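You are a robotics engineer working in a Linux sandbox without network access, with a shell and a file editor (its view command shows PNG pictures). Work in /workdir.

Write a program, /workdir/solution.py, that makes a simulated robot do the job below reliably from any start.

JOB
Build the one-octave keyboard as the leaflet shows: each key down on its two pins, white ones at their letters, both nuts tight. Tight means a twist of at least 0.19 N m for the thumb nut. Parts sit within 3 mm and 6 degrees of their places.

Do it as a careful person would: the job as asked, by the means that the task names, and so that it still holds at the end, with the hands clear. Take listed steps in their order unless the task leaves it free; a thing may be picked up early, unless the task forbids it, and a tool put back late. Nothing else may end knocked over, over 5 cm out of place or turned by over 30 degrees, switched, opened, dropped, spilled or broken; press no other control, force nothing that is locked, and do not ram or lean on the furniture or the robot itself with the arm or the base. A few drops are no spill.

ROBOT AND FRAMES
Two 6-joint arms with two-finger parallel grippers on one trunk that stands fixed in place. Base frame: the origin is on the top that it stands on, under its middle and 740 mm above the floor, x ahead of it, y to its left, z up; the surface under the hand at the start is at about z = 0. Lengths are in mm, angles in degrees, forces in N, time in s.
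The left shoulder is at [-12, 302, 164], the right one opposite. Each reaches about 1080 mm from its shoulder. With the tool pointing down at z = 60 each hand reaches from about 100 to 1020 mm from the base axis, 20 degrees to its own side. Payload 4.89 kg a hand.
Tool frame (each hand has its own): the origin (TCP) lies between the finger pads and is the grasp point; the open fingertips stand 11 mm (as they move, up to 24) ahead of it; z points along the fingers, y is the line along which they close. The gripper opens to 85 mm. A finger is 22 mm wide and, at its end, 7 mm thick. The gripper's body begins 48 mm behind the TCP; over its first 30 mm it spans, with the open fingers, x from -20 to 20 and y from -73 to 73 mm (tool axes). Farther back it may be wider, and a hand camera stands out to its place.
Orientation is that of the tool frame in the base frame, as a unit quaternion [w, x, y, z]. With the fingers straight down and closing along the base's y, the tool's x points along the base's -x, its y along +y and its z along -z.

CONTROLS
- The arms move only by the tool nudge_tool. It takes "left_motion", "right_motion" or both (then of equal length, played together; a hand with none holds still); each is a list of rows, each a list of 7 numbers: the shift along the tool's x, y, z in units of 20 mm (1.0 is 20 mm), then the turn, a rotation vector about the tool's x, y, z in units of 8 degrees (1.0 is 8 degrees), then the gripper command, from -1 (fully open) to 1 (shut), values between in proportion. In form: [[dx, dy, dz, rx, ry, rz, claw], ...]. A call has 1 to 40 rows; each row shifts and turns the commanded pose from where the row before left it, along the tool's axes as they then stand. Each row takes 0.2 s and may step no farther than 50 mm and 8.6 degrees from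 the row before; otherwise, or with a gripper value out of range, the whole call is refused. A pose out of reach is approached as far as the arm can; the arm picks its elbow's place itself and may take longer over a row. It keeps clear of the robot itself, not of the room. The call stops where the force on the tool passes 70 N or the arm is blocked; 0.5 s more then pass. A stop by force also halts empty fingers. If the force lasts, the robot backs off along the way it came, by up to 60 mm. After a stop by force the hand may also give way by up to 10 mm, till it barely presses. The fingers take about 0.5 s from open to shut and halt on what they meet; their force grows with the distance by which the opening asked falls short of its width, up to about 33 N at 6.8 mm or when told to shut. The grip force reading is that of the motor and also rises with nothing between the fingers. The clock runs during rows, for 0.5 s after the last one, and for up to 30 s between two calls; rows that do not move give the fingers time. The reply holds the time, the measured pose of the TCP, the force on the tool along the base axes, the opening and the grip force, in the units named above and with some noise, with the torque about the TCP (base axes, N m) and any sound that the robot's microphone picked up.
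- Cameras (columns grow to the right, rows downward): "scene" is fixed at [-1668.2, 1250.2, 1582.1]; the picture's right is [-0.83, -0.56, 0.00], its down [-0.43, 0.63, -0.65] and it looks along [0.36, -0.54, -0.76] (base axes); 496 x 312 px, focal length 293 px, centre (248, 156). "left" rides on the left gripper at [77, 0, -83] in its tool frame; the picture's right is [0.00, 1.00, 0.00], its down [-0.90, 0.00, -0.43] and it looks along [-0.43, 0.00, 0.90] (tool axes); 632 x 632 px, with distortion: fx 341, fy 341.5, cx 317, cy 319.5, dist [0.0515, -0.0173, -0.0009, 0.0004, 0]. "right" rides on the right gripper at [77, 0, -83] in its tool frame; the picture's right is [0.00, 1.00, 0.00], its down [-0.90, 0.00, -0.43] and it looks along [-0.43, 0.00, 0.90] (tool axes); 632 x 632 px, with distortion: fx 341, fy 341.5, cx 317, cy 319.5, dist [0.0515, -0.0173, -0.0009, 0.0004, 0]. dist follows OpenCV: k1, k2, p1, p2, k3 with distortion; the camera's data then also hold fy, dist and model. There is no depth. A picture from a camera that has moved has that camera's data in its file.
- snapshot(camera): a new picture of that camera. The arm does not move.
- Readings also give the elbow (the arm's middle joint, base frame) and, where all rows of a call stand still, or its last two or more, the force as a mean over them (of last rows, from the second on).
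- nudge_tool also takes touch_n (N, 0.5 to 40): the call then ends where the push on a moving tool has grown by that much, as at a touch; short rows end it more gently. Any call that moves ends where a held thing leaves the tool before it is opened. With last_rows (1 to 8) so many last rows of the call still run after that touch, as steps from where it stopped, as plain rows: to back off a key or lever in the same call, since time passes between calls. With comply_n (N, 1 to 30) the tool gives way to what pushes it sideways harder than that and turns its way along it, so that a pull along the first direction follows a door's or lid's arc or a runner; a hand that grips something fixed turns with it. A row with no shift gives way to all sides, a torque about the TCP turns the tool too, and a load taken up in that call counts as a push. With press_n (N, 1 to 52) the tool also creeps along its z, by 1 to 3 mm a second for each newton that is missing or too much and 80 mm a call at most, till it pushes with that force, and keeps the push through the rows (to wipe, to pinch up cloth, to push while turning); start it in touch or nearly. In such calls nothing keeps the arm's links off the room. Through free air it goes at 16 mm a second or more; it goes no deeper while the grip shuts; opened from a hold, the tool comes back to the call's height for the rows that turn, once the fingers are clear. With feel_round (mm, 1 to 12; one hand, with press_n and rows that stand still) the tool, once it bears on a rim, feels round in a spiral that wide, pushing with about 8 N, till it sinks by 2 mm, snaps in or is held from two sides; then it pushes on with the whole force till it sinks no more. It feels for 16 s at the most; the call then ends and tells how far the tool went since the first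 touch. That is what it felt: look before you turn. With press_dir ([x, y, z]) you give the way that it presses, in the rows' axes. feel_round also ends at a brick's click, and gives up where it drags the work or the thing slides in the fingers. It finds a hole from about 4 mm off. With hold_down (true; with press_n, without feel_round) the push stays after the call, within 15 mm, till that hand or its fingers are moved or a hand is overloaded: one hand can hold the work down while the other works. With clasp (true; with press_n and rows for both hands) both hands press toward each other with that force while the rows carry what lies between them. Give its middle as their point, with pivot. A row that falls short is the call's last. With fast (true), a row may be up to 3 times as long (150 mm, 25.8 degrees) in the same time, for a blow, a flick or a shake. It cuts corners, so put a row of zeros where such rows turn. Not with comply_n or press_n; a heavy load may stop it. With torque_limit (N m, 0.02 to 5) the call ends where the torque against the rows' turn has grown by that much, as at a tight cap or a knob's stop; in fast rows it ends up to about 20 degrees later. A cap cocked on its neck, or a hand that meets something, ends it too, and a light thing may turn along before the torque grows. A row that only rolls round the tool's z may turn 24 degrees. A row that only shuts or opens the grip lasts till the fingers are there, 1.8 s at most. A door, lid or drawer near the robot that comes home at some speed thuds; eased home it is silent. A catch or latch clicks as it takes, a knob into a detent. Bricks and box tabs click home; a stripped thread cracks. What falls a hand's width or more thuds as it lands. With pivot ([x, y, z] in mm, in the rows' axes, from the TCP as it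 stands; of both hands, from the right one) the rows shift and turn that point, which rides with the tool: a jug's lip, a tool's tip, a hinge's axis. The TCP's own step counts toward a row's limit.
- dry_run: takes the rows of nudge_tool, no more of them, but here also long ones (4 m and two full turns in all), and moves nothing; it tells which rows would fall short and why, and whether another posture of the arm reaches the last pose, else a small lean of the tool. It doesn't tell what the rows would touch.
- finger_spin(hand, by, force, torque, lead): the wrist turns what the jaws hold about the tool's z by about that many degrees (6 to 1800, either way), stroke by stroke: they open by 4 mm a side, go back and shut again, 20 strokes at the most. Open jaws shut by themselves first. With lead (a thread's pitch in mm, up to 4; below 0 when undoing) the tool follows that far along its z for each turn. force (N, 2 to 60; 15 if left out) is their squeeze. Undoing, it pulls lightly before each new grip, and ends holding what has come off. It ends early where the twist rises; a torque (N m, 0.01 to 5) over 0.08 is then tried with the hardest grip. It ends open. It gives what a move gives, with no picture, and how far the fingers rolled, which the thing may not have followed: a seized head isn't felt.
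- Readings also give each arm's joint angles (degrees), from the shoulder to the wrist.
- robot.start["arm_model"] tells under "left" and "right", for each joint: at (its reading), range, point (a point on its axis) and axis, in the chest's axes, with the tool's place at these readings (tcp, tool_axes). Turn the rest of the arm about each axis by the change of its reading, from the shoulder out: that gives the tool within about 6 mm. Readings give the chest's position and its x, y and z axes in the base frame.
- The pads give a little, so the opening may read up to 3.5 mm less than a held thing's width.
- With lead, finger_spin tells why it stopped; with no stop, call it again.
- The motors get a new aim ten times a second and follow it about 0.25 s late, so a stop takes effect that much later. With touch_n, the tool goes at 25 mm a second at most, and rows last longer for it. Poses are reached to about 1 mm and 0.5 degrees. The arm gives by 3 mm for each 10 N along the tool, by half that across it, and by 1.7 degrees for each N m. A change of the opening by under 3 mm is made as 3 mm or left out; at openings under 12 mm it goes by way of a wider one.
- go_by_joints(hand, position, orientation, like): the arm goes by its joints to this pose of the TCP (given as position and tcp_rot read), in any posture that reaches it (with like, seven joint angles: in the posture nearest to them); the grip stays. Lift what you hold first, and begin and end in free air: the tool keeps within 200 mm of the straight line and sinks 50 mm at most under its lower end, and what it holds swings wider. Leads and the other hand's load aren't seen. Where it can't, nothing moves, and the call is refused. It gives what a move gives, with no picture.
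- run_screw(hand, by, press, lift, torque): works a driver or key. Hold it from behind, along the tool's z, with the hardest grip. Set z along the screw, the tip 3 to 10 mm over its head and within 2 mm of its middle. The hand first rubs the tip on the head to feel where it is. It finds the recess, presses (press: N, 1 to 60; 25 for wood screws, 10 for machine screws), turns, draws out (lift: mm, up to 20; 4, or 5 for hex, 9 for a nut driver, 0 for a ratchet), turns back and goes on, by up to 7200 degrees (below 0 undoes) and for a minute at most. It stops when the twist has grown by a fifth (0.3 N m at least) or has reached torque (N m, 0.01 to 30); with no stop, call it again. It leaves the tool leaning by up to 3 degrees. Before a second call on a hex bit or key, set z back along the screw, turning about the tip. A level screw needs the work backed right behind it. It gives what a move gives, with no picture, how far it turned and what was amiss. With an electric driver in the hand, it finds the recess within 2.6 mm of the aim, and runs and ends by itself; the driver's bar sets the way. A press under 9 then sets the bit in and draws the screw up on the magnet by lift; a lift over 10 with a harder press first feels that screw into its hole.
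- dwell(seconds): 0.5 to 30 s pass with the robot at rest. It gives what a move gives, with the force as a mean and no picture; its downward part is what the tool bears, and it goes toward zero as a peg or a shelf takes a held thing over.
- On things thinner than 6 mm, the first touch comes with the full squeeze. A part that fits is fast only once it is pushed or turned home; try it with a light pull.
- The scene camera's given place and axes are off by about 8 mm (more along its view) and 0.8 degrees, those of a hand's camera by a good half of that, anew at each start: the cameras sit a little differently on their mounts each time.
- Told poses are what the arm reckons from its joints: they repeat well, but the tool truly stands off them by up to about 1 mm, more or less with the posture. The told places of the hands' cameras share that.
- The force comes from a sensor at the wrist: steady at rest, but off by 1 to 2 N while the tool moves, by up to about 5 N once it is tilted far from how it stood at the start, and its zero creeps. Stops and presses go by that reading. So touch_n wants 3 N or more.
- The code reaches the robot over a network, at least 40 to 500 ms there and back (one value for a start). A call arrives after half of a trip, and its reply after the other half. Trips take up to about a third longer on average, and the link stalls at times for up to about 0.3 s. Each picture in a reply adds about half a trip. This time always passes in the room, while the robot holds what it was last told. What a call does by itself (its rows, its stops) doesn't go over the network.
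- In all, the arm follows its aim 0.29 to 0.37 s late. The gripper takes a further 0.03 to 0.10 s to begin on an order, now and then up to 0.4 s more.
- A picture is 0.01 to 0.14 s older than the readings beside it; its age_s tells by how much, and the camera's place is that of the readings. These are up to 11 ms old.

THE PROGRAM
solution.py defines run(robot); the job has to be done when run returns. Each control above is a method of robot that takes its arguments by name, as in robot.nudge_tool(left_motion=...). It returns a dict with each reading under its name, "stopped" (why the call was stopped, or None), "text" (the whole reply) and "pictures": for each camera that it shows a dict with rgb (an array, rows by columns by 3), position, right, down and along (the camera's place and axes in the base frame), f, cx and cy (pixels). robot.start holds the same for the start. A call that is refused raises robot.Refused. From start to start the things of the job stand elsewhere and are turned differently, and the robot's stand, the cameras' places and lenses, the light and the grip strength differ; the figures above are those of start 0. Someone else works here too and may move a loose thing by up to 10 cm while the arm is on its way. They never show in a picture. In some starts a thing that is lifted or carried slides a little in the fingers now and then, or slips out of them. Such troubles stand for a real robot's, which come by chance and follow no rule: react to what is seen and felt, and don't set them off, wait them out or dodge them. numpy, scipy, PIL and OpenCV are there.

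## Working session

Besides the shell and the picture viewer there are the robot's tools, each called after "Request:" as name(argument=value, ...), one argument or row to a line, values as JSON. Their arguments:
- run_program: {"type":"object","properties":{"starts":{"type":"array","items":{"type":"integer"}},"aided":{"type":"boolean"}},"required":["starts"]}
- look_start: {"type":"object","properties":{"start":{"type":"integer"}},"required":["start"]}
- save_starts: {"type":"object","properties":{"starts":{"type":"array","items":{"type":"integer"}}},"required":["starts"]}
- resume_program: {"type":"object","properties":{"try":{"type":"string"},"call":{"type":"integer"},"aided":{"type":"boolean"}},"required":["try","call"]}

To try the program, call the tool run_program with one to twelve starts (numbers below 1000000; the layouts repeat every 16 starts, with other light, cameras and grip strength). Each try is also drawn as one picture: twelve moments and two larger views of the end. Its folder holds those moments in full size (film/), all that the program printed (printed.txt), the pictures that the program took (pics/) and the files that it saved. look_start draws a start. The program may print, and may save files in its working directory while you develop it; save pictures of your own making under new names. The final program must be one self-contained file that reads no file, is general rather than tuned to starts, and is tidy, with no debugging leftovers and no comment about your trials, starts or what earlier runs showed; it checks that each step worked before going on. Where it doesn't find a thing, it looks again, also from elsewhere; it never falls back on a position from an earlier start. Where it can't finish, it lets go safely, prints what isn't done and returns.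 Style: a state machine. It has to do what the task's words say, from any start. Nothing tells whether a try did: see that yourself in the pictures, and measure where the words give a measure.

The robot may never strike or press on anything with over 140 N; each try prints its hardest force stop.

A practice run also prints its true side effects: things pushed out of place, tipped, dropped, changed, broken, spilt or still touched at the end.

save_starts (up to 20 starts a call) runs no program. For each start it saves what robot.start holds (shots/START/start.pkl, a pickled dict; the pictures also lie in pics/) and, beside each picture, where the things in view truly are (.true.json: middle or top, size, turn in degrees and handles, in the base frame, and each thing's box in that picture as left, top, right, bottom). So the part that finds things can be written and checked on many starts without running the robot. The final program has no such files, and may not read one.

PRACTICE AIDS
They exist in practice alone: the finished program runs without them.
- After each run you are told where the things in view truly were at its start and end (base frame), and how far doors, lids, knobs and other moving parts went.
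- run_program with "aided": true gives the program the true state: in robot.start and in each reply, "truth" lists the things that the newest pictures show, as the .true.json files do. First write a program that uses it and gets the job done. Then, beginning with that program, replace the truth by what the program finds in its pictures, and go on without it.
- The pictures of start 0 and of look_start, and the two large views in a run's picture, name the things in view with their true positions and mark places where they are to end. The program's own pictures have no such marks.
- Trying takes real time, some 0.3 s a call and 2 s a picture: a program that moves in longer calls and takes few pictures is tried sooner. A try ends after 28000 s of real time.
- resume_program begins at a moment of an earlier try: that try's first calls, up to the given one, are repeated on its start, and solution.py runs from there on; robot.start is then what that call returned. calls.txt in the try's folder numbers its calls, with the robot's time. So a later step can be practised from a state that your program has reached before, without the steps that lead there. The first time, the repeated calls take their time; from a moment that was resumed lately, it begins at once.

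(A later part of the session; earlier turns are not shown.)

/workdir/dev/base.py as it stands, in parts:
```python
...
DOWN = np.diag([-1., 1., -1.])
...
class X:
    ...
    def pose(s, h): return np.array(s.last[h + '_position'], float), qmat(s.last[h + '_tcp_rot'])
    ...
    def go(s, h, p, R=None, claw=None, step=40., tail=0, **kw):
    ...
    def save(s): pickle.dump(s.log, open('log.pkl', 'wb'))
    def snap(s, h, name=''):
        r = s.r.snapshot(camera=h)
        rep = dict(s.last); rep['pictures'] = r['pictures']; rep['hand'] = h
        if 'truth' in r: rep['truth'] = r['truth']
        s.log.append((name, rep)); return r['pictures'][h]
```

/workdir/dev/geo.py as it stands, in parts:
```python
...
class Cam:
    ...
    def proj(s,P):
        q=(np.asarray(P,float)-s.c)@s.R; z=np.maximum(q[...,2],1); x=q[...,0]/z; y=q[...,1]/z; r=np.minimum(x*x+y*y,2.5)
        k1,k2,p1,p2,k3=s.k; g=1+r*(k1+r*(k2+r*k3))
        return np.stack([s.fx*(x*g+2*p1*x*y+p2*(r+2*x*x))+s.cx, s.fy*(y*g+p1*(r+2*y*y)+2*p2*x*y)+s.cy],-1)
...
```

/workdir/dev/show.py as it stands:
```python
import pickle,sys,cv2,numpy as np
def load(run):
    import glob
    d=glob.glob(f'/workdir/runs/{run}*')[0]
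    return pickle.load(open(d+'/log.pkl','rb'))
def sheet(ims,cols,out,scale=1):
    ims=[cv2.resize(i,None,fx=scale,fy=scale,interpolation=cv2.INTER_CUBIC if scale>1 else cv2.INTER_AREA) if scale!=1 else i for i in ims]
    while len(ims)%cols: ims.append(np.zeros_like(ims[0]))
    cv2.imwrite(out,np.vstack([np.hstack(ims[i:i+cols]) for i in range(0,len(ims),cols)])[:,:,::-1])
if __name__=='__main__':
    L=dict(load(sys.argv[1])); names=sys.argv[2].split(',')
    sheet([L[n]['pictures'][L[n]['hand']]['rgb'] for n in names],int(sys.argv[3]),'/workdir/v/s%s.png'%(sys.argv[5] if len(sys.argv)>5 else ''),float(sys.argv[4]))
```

```bash
cd /workdir; cut -c1-200 runs/005*/printed.txt | sed 's/right go//; s/None F.*w 85.[0-9]//'
```

```text
left go [330 450 330] err [-1.1  0.5 -0.3] [ 0.   -0.23 -0.23]  t 3.4 J [-36.2, -36.4, 0.0, 116.8, 80.5, 89.9, -36.0]
 [351. -95. 250.] err [-0.1  0.3  0.1] [0.23 0.   0.  ]  t 6.4 J [30.5, -8.8, 0.0, 112.3, 103.3, 90.2, 30.5]
 [341. -95. 180.] err [0.6 0.1 0. ] [0.11 0.11 0.  ]  t 7.6 J [31.0, -6.3, 0.0, 121.1, 114.7, 90.0, 31.0]
 [331. -95. 130.] err [1.1 0.6 0.3] [0.11 0.   0.  ]  t 9.0 J [31.8, -3.3, 0.0, 126.7, 123.3, 90.1, 31.8]
 [431. -95. 130.] err [0.8 0.7 0.3] [0.11 0.23 0.  ]  t 10.6 J [25.5, 6.5, 0.0, 116.6, 122.9, 90.0, 25.5]
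 [301. -95.  80.] err [ 0.9  0.8 -0.2] [ 0.11 -0.11  0.  ]  t 12.4 J [34.2, -0.5, 0.0, 133.5, 133.0, 90.1, 34.2]
 [371. -75. 100.] err [ 0.3  0.4 -0.7] [0.11 0.23 0.  ]  t 13.9 J [31.2, 5.4, 0.0, 123.3, 128.6, 90.0, 31.2]
 [ 351. -135.  130.] err [ 1.1  0.7 -0.4] [-0.08 -0.14 -0.02]  t 15.7 J [25.2, -5.7, 0.0, 129.0, 123.4, 89.9, -4.9]
 [ 351. -125.  130.] err [ 0.8  1.1 -0.5] [ 0.04  0.16 -0.1 ]  t 17.5 J [26.7, -4.5, 0.0, 128.0, 123.4, 90.1, -33.4]
 [ 331. -115.  130.] err [ 0.8  0.5 -0.6] [0.08 0.08 0.16]  t 19.3 J [29.3, -5.5, 0.0, 128.9, 123.4, 90.1, -60.6]
 [ 331. -185.  130.] err [ 0.   1.1 -0.5] [0.33 0.01 0.01]  t 21.1 J [0.0, -22.5, 0.0, 144.6, 122.5, 65.0, -89.9]
 [311. -95. 150.] err [0.7 0.9 0.2] [ 0.   0.  -0.1]  t 23.4 J [33.3, -7.0, 0.0, 126.6, 119.7, 90.0, -96.7]
 [311. -95. 150.] err [0.6 0.9 0. ] [-0.01 -0.11 -0.13]  t 25.6 J [33.3, -6.9, 0.0, 126.6, 119.5, 89.9, -136.8]
 [261. -95. 110.] err [ 0.5  0.3 -0.4] [ 0.    0.   -0.02]  t 27.1 J [37.7, -7.6, 0.0, 134.2, 126.5, 90.0, -132.3]
 [311. -95. 180.] err [ 0.6  0.8 -0.1] [0.06 0.25 0.1 ]  t 29.9 J [33.5, -9.1, 0.0, 123.5, 114.3, 90.2, -66.4]
 [351. -65. 130.] err [1.1 0.7 0.8] [ 0.11 -0.03  0.13]  t 34.3 J [33.7, 1.8, 0.0, 121.6, 123.2, 90.0, 63.7]
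 [351. -65. 130.] err [1.1 0.6 0.7] [ 0.1  -0.06  0.16]  t 36.3 J [33.7, 1.8, 0.0, 121.6, 123.3, 90.0, 93.8]
 [331. -75. 130.] err [0.7 0.6 1. ] [-0.    0.16  0.  ]  t 38.1 J [34.1, -1.2, 0.0, 124.6, 123.5, 90.0, 124.1]
 [331.  -5. 130.] err [0.3 0.8 1.1] [-0.3   0.01  0.15]  t 40.0 J [49.2, 17.6, 0.0, 100.6, 99.0, 106.3, 142.0]
 [331. -95. 130.] err [0.6 1.1 0.6] [ 0.26  0.02 -0.1 ]  t 42.0 J [31.7, -3.3, 0.0, 126.6, 123.2, 89.8, 151.6]
 [301. -95. 110.] err [0.3 1.2 0.7] [ 0.05 -0.27 -0.25]  t 46.2 J [47.3, -2.4, 0.0, 143.7, 162.9, 111.8, 42.8]
 [371. -95. 120.] err [1.1 0.8 0.4] [ 0.22 -0.27 -0.06]  t 47.7 J [39.0, 1.3, 0.0, 138.7, 164.2, 108.5, 34.9]
 [351. -95. 170.] err [-0.3  0.9  1.3] [-0.36 -0.08  0.05]  t 50.1 J [25.3, 3.0, 0.0, 110.8, 95.8, 81.4, 24.1]
 [351. -95. 150.] err [-0.4  0.2  0.9] [ 0.   -0.11  0.11]  t 51.8 J [30.4, -3.3, 0.0, 123.2, 119.9, 90.1, 30.5]
 [352.3 -96.3 156.4] err [0.5 0.  0.9] [-0.11 -0.11  0.11]  t 52.8 J [30.0, -3.9, 0.0, 122.7, 119.0, 90.0, 30.1]
 [351. -95. 150.] err [-0.2  0.6  0.8] [-0.11 -0.11  0.11]  t 53.8 J [30.3, -3.3, 0.0, 123.3, 120.1, 90.0, 30.4]
 [ 352.  -100.4  153.6] err [0.4 0.8 0.9] [-0.11 -0.11  0.11]  t 54.8 J [29.6, -4.1, 0.0, 123.4, 119.5, 89.9, 29.7]
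 [351. -95. 150.] err [-0.1  0.7  0.3] [-0.11 -0.11  0.11]  t 56.2 J [30.3, -3.3, 0.0, 123.3, 120.2, 90.0, 30.4]
 [364.  -85.5 143. ] err [-0.   0.8  0.4] [ 0.   -0.11  0.11]  t 57.2 J [30.6, -0.4, 0.0, 121.7, 121.4, 90.0, 30.6]
 [351. -95. 150.] err [-0.1  1.2  0.4] [-0.11 -0.23  0.11]  t 58.2 J [30.4, -3.3, 0.0, 123.3, 120.2, 90.0, 30.5]
 [ 338.3 -101.2  150.4] err [-0.2  0.5  0.4] [-0.11 -0.23  0.11]  t 59.2 J [30.5, -5.3, 0.0, 125.1, 120.0, 90.0, 30.6]
 [351. -95. 150.] err [-0.1  0.2  0.2] [-0.11 -0.11  0.11]  t 60.7 J [30.3, -3.3, 0.0, 123.3, 120.2, 90.0, 30.4]
 [327.7 -97.2 137.5] err [0.5 0.4 0.8] [-0.11 -0.23  0.11]  t 61.6 J [31.7, -4.7, 0.0, 126.7, 122.2, 90.0, 31.8]
 [351. -95. 150.] err [0.1 0.6 0.9] [-0.11 -0.11  0.11]  t 62.7 J [30.3, -3.3, 0.0, 123.2, 120.1, 90.0, 30.4]
 [ 343.7 -100.4  146.8] err [0.3 0.3 0.8] [-0.11 -0.23  0.11]  t 63.7 J [30.1, -4.4, 0.0, 124.8, 120.6, 90.0, 30.2]
 [351. -95. 150.] err [-0.5  0.8  0.6] [-0.11 -0.11  0.11]  t 65.1 J [30.4, -3.3, 0.0, 123.3, 120.1, 90.0, 30.5]
 [351. -95. 170.] err [-0.5  0.8  0.2] [-0.11 -0.11  0.11]  t 66.1 J [30.4, -4.9, 0.0, 121.5, 116.8, 90.0, 30.4]
 [351. -95. 150.] err [0.5 0.7 0.7] [-0.11 -0.11  0.11]  t 68.9 J [30.3, -3.3, 0.0, 123.2, 120.1, 90.0, 30.4]
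 [351. -95. 170.] err [0.5 0.7 0.8] [-0.11 -0.23  0.11]  t 69.9 J [30.3, -4.8, 0.0, 121.3, 116.7, 90.0, 30.4]
 [351. -95. 150.] err [-0.2  1.   0.8] [-0.11 -0.11  0.11]  t 72.7 J [30.4, -3.3, 0.0, 123.3, 120.1, 90.0, 30.5]
 [351. -95. 170.] err [0.  0.7 0.8] [-0.11 -0.23  0.11]  t 73.7 J [30.3, -4.9, 0.0, 121.4, 116.7, 90.0, 30.4]
 [351. -95. 150.] err [-0.1  0.9  0.5] [-0.11 -0.11  0.11]  t 76.5 J [30.4, -3.3, 0.0, 123.3, 120.1, 90.0, 30.4]
```

```bash
cd /workdir/dev; cat >> geo.py <<'EOF'
def samp(img,uv):
    uv=np.asarray(uv,np.float32); return cv2.remap(img,uv[...,0],uv[...,1],cv2.INTER_LINEAR,borderMode=cv2.BORDER_REPLICATE)
def edges(cam,img,P,T,half):
    uv=cam.proj(P); t=cam.proj(P+T*0.2)-uv; t/=np.linalg.norm(t,axis=1)[:,None]; n=np.c_[t[:,1],-t[:,0]]
    s=np.arange(-half-1,half+1.01,0.25)
    pr=sum(samp(img,uv[:,None]+n[:,None]*s[None,:,None]+t[:,None]*k) for k in(-1,0,1))/3
    g=np.linalg.norm(pr[:,8:]-pr[:,:-8],axis=2); s=s[4:-4]
    i=np.argmax(g*np.exp(-(s/half)**2*.7),1); gm=g[np.arange(len(g)),i]
    w=np.clip(g-0.6*gm[:,None],0,None)*(np.abs(s[None]-s[i][:,None])<=2); off=(w*s).sum(1)/np.maximum(w.sum(1),1e-6)
    ok=(uv>4).all(1)&(uv<627).all(1)
    return uv+n*off[:,None],n,gm*ok
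def circ(c,r,n=24):
    a=np.arange(n)*2*np.pi/n; return np.array(c)+r*np.c_[np.cos(a),np.sin(a),0*a], np.c_[-np.sin(a),np.cos(a),0*a]
def line(a,b,n):
    a=np.array(a,float);b=np.array(b,float); t=(np.arange(n)+.5)/n; return a+t[:,None]*(b-a), np.tile((b-a)/np.linalg.norm(b-a),(n,1))
def Rz(d): return Rot.from_euler('z', d, degrees=True).as_matrix()
def gripmask(ims):
    m=np.max([i.max(2) for i in ims],0)<150
    m=cv2.morphologyEx(m.astype(np.uint8),cv2.MORPH_CLOSE,np.ones((15,15))); m[:370]=0
    return cv2.dilate(m,np.ones((15,15)))>0
EOF
cat > ba1.py <<'EOF'
from show import *; from geo import *
from scipy.optimize import least_squares
L=dict(load('005')); pics=[L[n]['pictures']['right'] for n in L]
imgs=[cv2.GaussianBlur(p['rgb'].astype(np.float32),(0,0),0.7) for p in pics]
mask=gripmask([p['rgb'] for p in pics])
G=dict(x=351,y=-95,yaw=0,zb=15,ul=-137,pl=23.5,rl=8.5,vl=0,uw=-96,rp=6.,zp=18,us=-54,ps=13.7,W=118,LF=-150,LB=150,ub0=11,ub1=17,vb=84,zr=24,pu0=28,pu1=56,pv0=86,pv1=114,zpost=52)
def model(G,cam):
    g=type('g',(),G); R=Rz(g.yaw); t=np.array([g.x,g.y,0]); c=(cam.c-t)@R; E=[]
    for i in range(7):
        E.append(circ([g.ul,g.vl+(3-i)*g.pl,g.zb],g.rl))
    def punch(u,v):
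        P,T=circ([u,v,g.zp],g.rp,16); N=np.c_[T[:,1],-T[:,0],T[:,2]]; f=((c-P)*N).sum(1)>0; P[f,2]=g.zb; return P,T
    for i in range(7): E.append(punch(g.uw,(3-i)*g.pl))
    for k in(1,3,6,8,10): E.append(punch(g.us,(5.5-k)*g.ps))
    def box(u0,u1,v0,v1,z0,z1,n,top=False,base=True):
        C=[(u0,v0),(u1,v0),(u1,v1),(u0,v1)]
        for a,b,k in zip(C,C[1:]+C[:1],n):
            P,T=line((*a,z1),(*b,z1),k); N=np.c_[T[:,1],-T[:,0],T[:,2]]; f=((c-P)*N).sum(1)>0
            if top: E.append((P.copy(),T))
            else:
                P[f,2]=z0; E.append((P,T))
    box(g.LF,g.LB,-g.W,g.W,0,g.zb,[40]*4)
    box(g.ub0,g.ub1,-g.vb,g.vb,g.zb,g.zr,[3,40,3,40])
    box(g.pu0,g.pu1,g.pv0,g.pv1,g.zb,g.zpost,[8]*4,True);box(g.pu0,g.pu1,-g.pv1,-g.pv0,g.zb,g.zpost,[8]*4,True)
    P=np.vstack([e[0] for e in E]);T=np.vstack([e[1] for e in E]); return P@R.T+t,T@R.T
d=np.zeros(11)
def run(freeG,nd,half,thr=12):
    global d
    obs=[]
    for p,im in zip(pics,imgs):
        cam=Cam(p,d); P,T=model(G,cam); q,n,g=edges(cam,im,P,T,half)
        qi=np.clip(q,0,631).astype(int); ok=(g>thr)&~mask[qi[:,1],qi[:,0]]; obs.append((q,n,ok))
    def res(x):
        G2=dict(G); G2.update(zip(freeG,x)); d2=d.copy(); d2[:nd]=x[len(freeG):]
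        out=[]
        for p,(q,n,ok) in zip(pics,obs):
            cam=Cam(p,d2); out.append(((cam.proj(model(G2,cam)[0])-q)*n).sum(1)[ok])
        return np.concatenate(out)
    r=least_squares(res,[G[k] for k in freeG]+list(d[:nd]),loss='cauchy',f_scale=max(.5,half/6),max_nfev=8,x_scale='jac')
    G.update(zip(freeG,r.x)); d[:nd]=r.x[len(freeG):]
    print(half,'med',np.median(np.abs(r.fun)).round(2),np.round(d,3),{k:round(float(G[k]),2) for k in freeG})
if __name__=='__main__':
    run(['x','y','yaw','zb'],6,14); run(['x','y','yaw','zb','ul'],6,10)
    for h in (8,6,4): run(list(G),6,h)
    run(list(G),9,3); run(list(G),11,3)
    pickle.dump((G,d),open('ba1.pkl','wb'))
    out=[]
    for i in (1,2,8,11):
        cam=Cam(pics[i],d); im=cv2.resize(pics[i]['rgb'],None,fx=1.4,fy=1.4,interpolation=cv2.INTER_CUBIC)
        for u in (cam.proj(model(G,cam)[0])+.5)*1.4-.5: cv2.circle(im,tuple(int(v) for v in np.clip(u,-999,2999)*16),12,(0,255,255),-1,cv2.LINE_AA,4)
        out.append(im)
    sheet(out,2,'../v/s1.png')
EOF
time python3 ba1.py
```

```text
14 med 3.61 [ 4.049  6.488 -0.191  0.389 -0.549 -0.127  0.     0.     0.     0.
  0.   ] {'x': 352.01, 'y': -95.86, 'yaw': 0.33, 'zb': 17.75}
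10 med 1.39 [ 2.968  4.508  1.026 -0.223 -0.406  0.139  0.     0.     0.     0.
  0.   ] {'x': 351.86, 'y': -96.03, 'yaw': 0.28, 'zb': 15.02, 'ul': -137.47}
8 med 0.81 [ 2.964  4.529  0.993 -0.23  -0.406  0.136  0.     0.     0.     0.
  0.   ] {'x': 351.88, 'y': -96.01, 'yaw': 0.27, 'zb': 14.95, 'ul': -137.35, 'pl': 23.53, 'rl': 8.16, 'vl': 0.1, 'uw': -96.03, 'rp': 6.04, 'zp': 18.47, 'us': -54.01, 'ps': 13.71, 'W': 117.81, 'LF': -150.12, 'LB': 143.57, 'ub0': 11.23, 'ub1': 16.96, 'vb': 84.55, 'zr': 24.23, 'pu0': 27.94, 'pu1': 57.79, 'pv0': 87.95, 'pv1': 113.94, 'zpost': 51.98}
6 med 0.7 [ 2.964  4.529  0.993 -0.23  -0.406  0.136  0.     0.     0.     0.
  0.   ] {'x': 351.88, 'y': -96.01, 'yaw': 0.27, 'zb': 14.95, 'ul': -137.35, 'pl': 23.53, 'rl': 8.16, 'vl': 0.1, 'uw': -96.03, 'rp': 6.04, 'zp': 18.47, 'us': -54.01, 'ps': 13.71, 'W': 117.81, 'LF': -150.12, 'LB': 143.57, 'ub0': 11.23, 'ub1': 16.96, 'vb': 84.55, 'zr': 24.23, 'pu0': 27.94, 'pu1': 57.79, 'pv0': 87.95, 'pv1': 113.94, 'zpost': 51.98}
4 med 0.59 [ 2.964  4.529  0.993 -0.23  -0.406  0.136  0.     0.     0.     0.
  0.   ] {'x': 351.88, 'y': -96.01, 'yaw': 0.27, 'zb': 14.95, 'ul': -137.35, 'pl': 23.53, 'rl': 8.16, 'vl': 0.1, 'uw': -96.03, 'rp': 6.04, 'zp': 18.47, 'us': -54.01, 'ps': 13.71, 'W': 117.81, 'LF': -150.12, 'LB': 143.57, 'ub0': 11.23, 'ub1': 16.96, 'vb': 84.55, 'zr': 24.23, 'pu0': 27.94, 'pu1': 57.79, 'pv0': 87.95, 'pv1': 113.94, 'zpost': 51.98}
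3 med 0.54 [ 2.964  4.529  0.993 -0.23  -0.406  0.136  0.     0.     0.     0.
  0.   ] {'x': 351.88, 'y': -96.01, 'yaw': 0.27, 'zb': 14.95, 'ul': -137.35, 'pl': 23.53, 'rl': 8.16, 'vl': 0.1, 'uw': -96.03, 'rp': 6.04, 'zp': 18.47, 'us': -54.01, 'ps': 13.71, 'W': 117.81, 'LF': -150.12, 'LB': 143.57, 'ub0': 11.23, 'ub1': 16.96, 'vb': 84.55, 'zr': 24.23, 'pu0': 27.94, 'pu1': 57.79, 'pv0': 87.95, 'pv1': 113.94, 'zpost': 51.98}
3 med 0.54 [ 2.964  4.529  0.993 -0.23  -0.406  0.136  0.     0.     0.     0.
  0.   ] {'x': 351.88, 'y': -96.01, 'yaw': 0.27, 'zb': 14.95, 'ul': -137.35, 'pl': 23.53, 'rl': 8.16, 'vl': 0.1, 'uw': -96.03, 'rp': 6.04, 'zp': 18.47, 'us': -54.01, 'ps': 13.71, 'W': 117.81, 'LF': -150.12, 'LB': 143.57, 'ub0': 11.23, 'ub1': 16.96, 'vb': 84.55, 'zr': 24.23, 'pu0': 27.94, 'pu1': 57.79, 'pv0': 87.95, 'pv1': 113.94, 'zpost': 51.98}
real	0m16.157s
user	0m18.730s
sys	0m0.376s
```

View /workdir/v/s1.png

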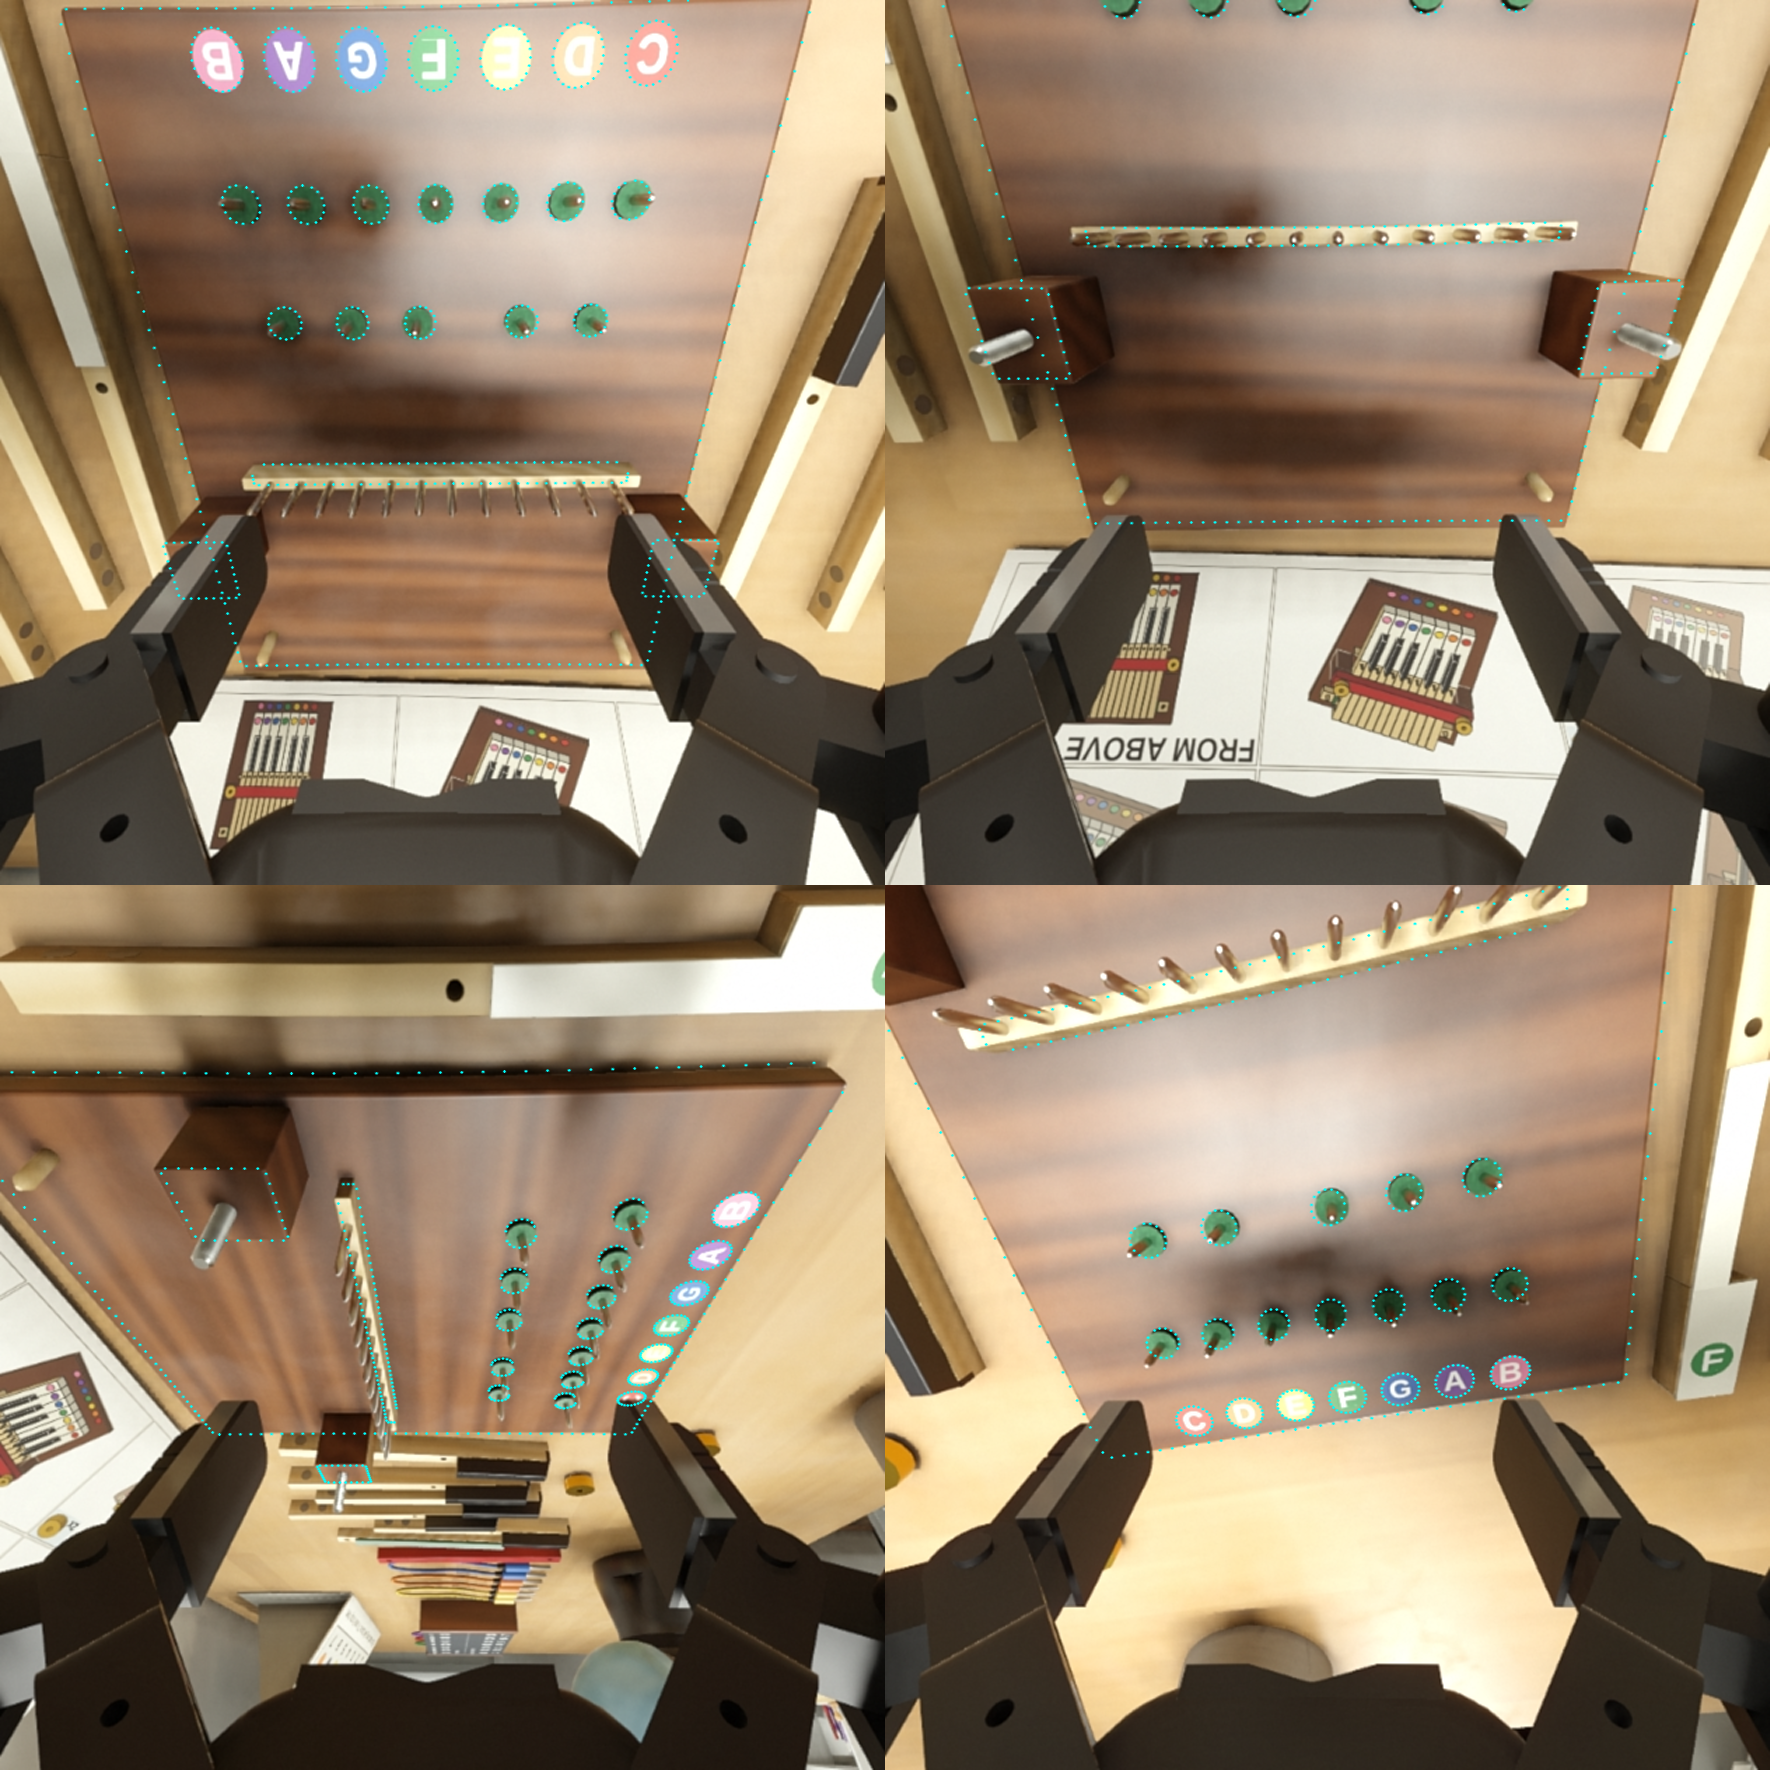

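```bash
cd /workdir/dev; cat >> geo.py <<'EOF'
def gn(f,x,c,it=4,prior=None):
    x=np.array(x,float)
    for _ in range(it):
        r=f(x); J=np.stack([(f(x+1e-3*e)-r)/1e-3 for e in np.eye(len(x))],1); dx=np.zeros(len(x))
        for k in range(6):
            w=1/(1+((r+J@dx)/c)**2)**1.5; H=J.T@(J*w[:,None])+1e-3*np.eye(len(x)); dx=-np.linalg.solve(H,J.T@(w*r))
        x=x+dx
    return x,f(x)
EOF
python3 - <<'EOF'
s=open('ba1.py').read()
s=s.replace("r=least_squares(res,[G[k] for k in freeG]+list(d[:nd]),loss='cauchy',f_scale=max(.5,half/6),max_nfev=8,x_scale='jac')","r=type('r',(),{}); r.x,r.fun=gn(res,[G[k] for k in freeG]+list(d[:nd]),max(.7,half/4),2)")
s=s.replace("zr=24","zr=27.5").replace("vb=84","vb=88").replace("x=351,y=-95,yaw=0,zb=15","x=351.9,y=-96,yaw=0.27,zb=15").replace("d=np.zeros(11)","d=np.zeros(11);d[:6]=[2.964,4.529,0.993,-0.23,-0.406,0.136]")
s=s.replace("    run(['x','y','yaw','zb'],6,14); run(['x','y','yaw','zb','ul'],6,10)\n","    F=[k for k in G if k not in('LF',)]\n").replace("list(G)","F").replace("(8,6,4)","(6,4,3)")
open('ba1.py','w').write(s)
EOF
time python3 ba1.py
```

```text
6 med 0.39 [ 2.792  4.601  0.402 -0.327 -0.37   0.137  0.     0.     0.     0.
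  0.   ] {'x': 351.78, 'y': -95.88, 'yaw': 0.34, 'zb': 15.74, 'ul': -137.01, 'pl': 23.52, 'rl': 7.98, 'vl': 0.16, 'uw': -95.87, 'rp': 6.07, 'zp': 19.65, 'us': -53.87, 'ps': 13.71, 'W': 117.39, 'LB': 147.94, 'ub0': 11.48, 'ub1': 16.55, 'vb': 87.59, 'zr': 29.91, 'pu0': 28.12, 'pu1': 59.34, 'pv0': 88.16, 'pv1': 113.97, 'zpost': 52.27}
4 med 0.33 [ 2.816  4.521  0.382 -0.345 -0.374  0.135  0.     0.     0.     0.
  0.   ] {'x': 351.79, 'y': -95.84, 'yaw': 0.34, 'zb': 15.75, 'ul': -137.03, 'pl': 23.52, 'rl': 8.0, 'vl': 0.12, 'uw': -95.9, 'rp': 6.1, 'zp': 19.63, 'us': -53.9, 'ps': 13.72, 'W': 117.38, 'LB': 147.93, 'ub0': 11.37, 'ub1': 16.64, 'vb': 87.66, 'zr': 29.81, 'pu0': 28.19, 'pu1': 59.94, 'pv0': 88.46, 'pv1': 114.03, 'zpost': 52.07}
3 med 0.3 [ 2.829  4.498  0.387 -0.349 -0.377  0.136  0.     0.     0.     0.
  0.   ] {'x': 351.8, 'y': -95.82, 'yaw': 0.33, 'zb': 15.76, 'ul': -137.04, 'pl': 23.52, 'rl': 8.0, 'vl': 0.1, 'uw': -95.92, 'rp': 6.11, 'zp': 19.59, 'us': -53.91, 'ps': 13.75, 'W': 117.38, 'LB': 147.9, 'ub0': 11.33, 'ub1': 16.66, 'vb': 87.68, 'zr': 29.76, 'pu0': 28.18, 'pu1': 59.98, 'pv0': 88.46, 'pv1': 114.04, 'zpost': 52.04}
3 med 0.3 [ 2.692e+00  4.466e+00  1.380e-01 -3.530e-01 -3.980e-01  1.300e-01
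  6.110e-01 -4.010e-01 -3.000e-03  0.000e+00  0.000e+00] {'x': 351.85, 'y': -95.83, 'yaw': 0.34, 'zb': 15.71, 'ul': -137.07, 'pl': 23.52, 'rl': 8.0, 'vl': 0.1, 'uw': -95.96, 'rp': 6.1, 'zp': 19.55, 'us': -53.95, 'ps': 13.75, 'W': 117.33, 'LB': 147.79, 'ub0': 11.29, 'ub1': 16.62, 'vb': 87.66, 'zr': 29.72, 'pu0': 28.13, 'pu1': 59.94, 'pv0': 88.45, 'pv1': 114.04, 'zpost': 52.01}
3 med 0.3 [ 2.686e+00  4.454e+00  1.770e-01 -3.570e-01 -3.980e-01  1.300e-01
  7.160e-01 -4.100e-01  9.000e-03 -2.000e-03  1.000e-03] {'x': 351.86, 'y': -95.83, 'yaw': 0.34, 'zb': 15.71, 'ul': -137.08, 'pl': 23.52, 'rl': 8.0, 'vl': 0.1, 'uw': -95.96, 'rp': 6.1, 'zp': 19.53, 'us': -53.96, 'ps': 13.75, 'W': 117.31, 'LB': 147.77, 'ub0': 11.28, 'ub1': 16.61, 'vb': 87.64, 'zr': 29.72, 'pu0': 28.12, 'pu1': 59.92, 'pv0': 88.44, 'pv1': 114.04, 'zpost': 52.01}
real	0m10.575s
user	0m11.591s
sys	0m0.240s
```

```bash
cd /workdir/dev; cat > m1.py <<'EOF'
from show import *; from geo import *
L=dict(load('005')); pics=[L[n]['pictures']['right'] for n in L]
G,d=pickle.load(open('ba1.pkl','rb')); R=Rz(G['yaw']); t=np.array([G['x'],G['y'],-0.25])+R@[14,0,0]
def plane(cam,o,z0,z1,w,res=0.08):
    o=R@np.array([*o,0])+t; v=o-cam.c; v[2]=0; v/=np.linalg.norm(v); e=np.array([v[1],-v[0],0])
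    Z,S=np.meshgrid(np.arange(z1,z0,-res),np.arange(-w,w,res),indexing='ij')
    P=o+S[...,None]*e+Z[...,None]*[0,0,1]; uv=cam.proj(P).astype(np.float32)
    im=cv2.remap(cam.rgb,uv[...,0],uv[...,1],cv2.INTER_CUBIC)
    for z in range(int(z0)+1,int(z1)):
        y=int((z1-z)/res); cv2.line(im,(0,y),(25 if z%5==0 else 10,y),(0,255,255),1)
        if z%5==0: cv2.putText(im,str(z),(26,y+4),0,.45,(0,255,255),1)
    for s in range(-int(w),int(w)+1):
        x=int((s+w)/res); cv2.line(im,(x,0),(x,20 if s==0 else 8),(0,255,255),1)
    return im
C=[Cam(p,d) for p in pics]
ims=[plane(C[18],(0,6.85),14,82,8),plane(C[3],(0,6.85),14,82,8),plane(C[19],(0,-20.56),14,82,8),plane(C[18],(-110,0),14,82,8),plane(C[18],(-68,-6.85),14,82,8),plane(C[8],(30,-101),14,82,8),plane(C[16],(30,101),14,82,8),plane(C[8],(106,-97),14,82,8),plane(C[2],(106,97),14,82,8)]
sheet(ims,9,'../v/s1.png')
EOF
python3 m1.py
```

```text
(no output)
```

View /workdir/v/s1.png

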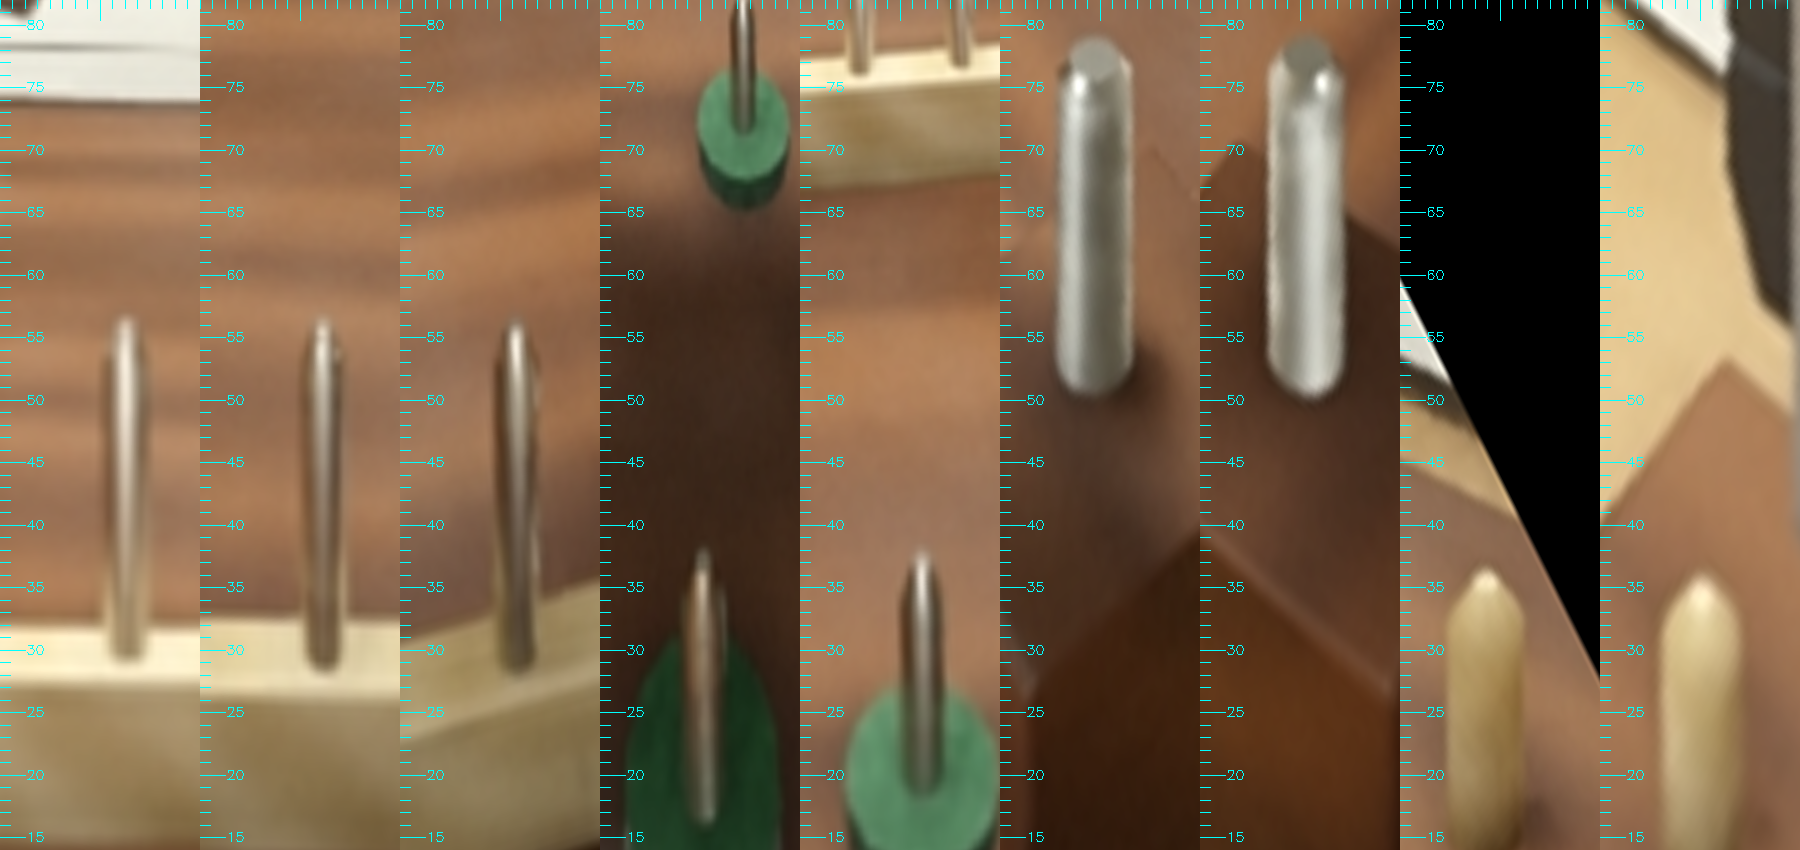

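```bash
cd /workdir/dev; cat > m2.py <<'EOF'
from show import *; from geo import *
L=dict(load('005')); pics=[L[n]['pictures']['right'] for n in L]
G,d=pickle.load(open('ba1.pkl','rb')); R=Rz(G['yaw']); t=np.array([G['x'],G['y'],-0.25])+R@[14,0,0]
C=[Cam(p,d) for p in pics]; mask=gripmask([p['rgb'] for p in pics])
imgs=[cv2.GaussianBlur(p['rgb'].astype(np.float32),(0,0),0.6) for p in pics]
def fit(model,x,halves=(5,3,3),cams=range(len(C)),thr=10,use=None):
    for half in halves:
        obs=[]
        for i in cams:
            P,T=model(x,(C[i].c-t)@R); q,n,g=edges(C[i],imgs[i],P@R.T+t,T@R.T,half); qi=np.clip(q,0,631).astype(int)
            obs.append((q,n,(g>thr)&~mask[qi[:,1],qi[:,0]]))
        x,r=gn(lambda x:np.concatenate([((C[i].proj(model(x,(C[i].c-t)@R)[0]@R.T+t)-q)*n).sum(1)[ok] for i,(q,n,ok) in zip(cams,obs)]),x,max(.7,half/4),2)
    return np.round(x,2),len(r),np.median(abs(r)).round(2)
def pin(z0,z1):
    def m(x,c):
        v=np.array([x[0],x[1],0])-c; v[2]=0; v/=np.linalg.norm(v); e=np.array([v[1],-v[0],0])*x[2]
        a=line([x[0],x[1],z0],[x[0],x[1],z1],10); return np.vstack([a[0]+e,a[0]-e]),np.vstack([a[1]]*2)
    return m
def punch(x,c):
    P,T=circ([x[0],x[1],20],x[2],16); N=np.c_[T[:,1],-T[:,0],T[:,2]]; f=((c-P)*N).sum(1)>0; P[f,2]=16; return P,T
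if __name__=='__main__':
    for i in range(7): print('white',i,fit(punch,[-110,(3-i)*23.5,6]))
    for k in (1,3,6,8,10): print('sharp',k,fit(punch,[-68,(5.5-k)*13.7,6],(7,5,3,3)))
    for k,v in enumerate([75.4,61.3,47,32.7,18.6,4.9,-8.6,-21.9,-35.2,-48.6,-62,-75.4]): print('bal',k,fit(pin(36,52),[0,v,1.75],(3,3,2),[0,1,3,4,5,6,9,10,11,13,14,17,18,19]))
    for s in (1,-1): print('stud',fit(pin(56,73),[30,101*s,3])); print('peg',fit(pin(19,31),[106,97*s,3],(7,5,3)))
EOF
python3 m2.py
```

```text
white 0 (array([-109.95,   70.55,    6.07]), 290, np.float64(0.18))
white 1 (array([-109.93,   47.06,    6.08]), 290, np.float64(0.2))
white 2 (array([-109.95,   23.57,    6.08]), 299, np.float64(0.22))
white 3 (array([-1.0996e+02,  7.0000e-02,  6.0800e+00]), 297, np.float64(0.2))
white 4 (array([-109.95,  -23.45,    6.09]), 300, np.float64(0.2))
white 5 (array([-109.95,  -46.98,    6.08]), 297, np.float64(0.22))
white 6 (array([-109.95,  -70.45,    6.08]), 295, np.float64(0.23))
sharp 1 (array([-67.96,  61.14,   6.07]), 304, np.float64(0.17))
sharp 3 (array([-67.95,  32.95,   6.06]), 310, np.float64(0.18))
sharp 6 (array([-67.93,  -8.37,   6.06]), 314, np.float64(0.21))
sharp 8 (array([-67.94, -35.21,   6.05]), 312, np.float64(0.22))
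sharp 10 (array([-67.93, -62.06,   6.06]), 303, np.float64(0.21))
bal 0 (array([6.00e-02, 7.52e+01, 1.66e+00]), 238, np.float64(0.43))
bal 1 (array([ 0.08, 61.36,  1.65]), 260, np.float64(0.46))
bal 2 (array([ 0.05, 47.02,  1.64]), 277, np.float64(0.4))
bal 3 (array([ 0.06, 32.83,  1.64]), 279, np.float64(0.45))
bal 4 (array([ 0.02, 18.81,  1.65]), 280, np.float64(0.4))
bal 5 (array([0.02, 5.16, 1.61]), 276, np.float64(0.41))
bal 6 (array([ 0.03, -8.34,  1.64]), 275, np.float64(0.33))
bal 7 (array([  0.07, -21.86,   1.6 ]), 278, np.float64(0.41))
bal 8 (array([ 1.000e-02, -3.525e+01,  1.610e+00]), 276, np.float64(0.44))
bal 9 (array([ 3.00e-02, -4.87e+01,  1.64e+00]), 274, np.float64(0.41))
bal 10 (array([  0.1 , -62.18,   1.62]), 261, np.float64(0.47))
bal 11 (array([ 4.000e-02, -7.564e+01,  1.740e+00]), 211, np.float64(0.36))
stud (array([ 29.68, 101.21,   1.92]), 240, np.float64(0.94))
peg (array([104.32,  96.13,   2.6 ]), 259, np.float64(0.35))
stud (array([ 29.31, -99.89,   1.24]), 255, np.float64(0.43))
peg (array([104.99, -95.9 ,   2.83]), 278, np.float64(0.23))
```

```bash
cd /workdir; sed -i 's/^        print(h, .go.*/        if s.last["stopped"] or np.linalg.norm(q - p) > 3: print(h, "go", np.round(p, 1), "err", np.round(q - p, 1), s.last["stopped"])/' dev/base.py
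cat > dev/e3.py <<'EOF'
def run(robot):
    x = X(robot)
    f = [t for t in robot.start['truth'] if t['name'] == 'key frame'][0]['centre']; c = np.array([f[0], f[1], 0.])
    for h in ('left', 'right'):
        p = x.pose(h)[0]; x.go(h, [p[0], p[1], 350], DOWN)
    h = 'left'
    x.go(h, [380, 50, 330]); x.snap(h, 'L0')
    x.go(h, [210, 100, 330]); x.snap(h, 'L1')
    x.go(h, [380, 300, 330]); x.snap(h, 'L2')
    h = 'right'
    if x.pose(h)[0][0] < 300: x.go(h, [330, -600, 350])
    x.go(h, [380, -420, 330])
    x.go(h, [380, c[1] - 330, 330]); x.snap(h, 'R0')
    x.go(h, [380, -250, 330]); x.snap(h, 'R1')
    x.go(h, [210, -170, 330]); x.snap(h, 'R2')
    x.go(h, [380, -250, 330])
    for i, (p, yaw) in enumerate([((-20, 0, 150), 0), ((-10, -20, 150), 70), ((-10, 20, 150), -70), ((75, 0, 110), 0)]):
        x.go(h, c + p, Rz(yaw) @ DOWN); x.snap(h, 'C%d' % i)
    x.go(h, c + [75, 0, 200], DOWN)
    x.go(h, [420, c[1] - 330, 200]); x.snap(h, 'K0')
    x.go(h, [420, c[1] + 250, 200]) if c[1] < -150 else x.go(h, [420, c[1] + 150, 200])
    x.snap(h, 'K1')
    x.save()
EOF
cat dev/base.py dev/e3.py > solution.py
```

```text
(no output)
```

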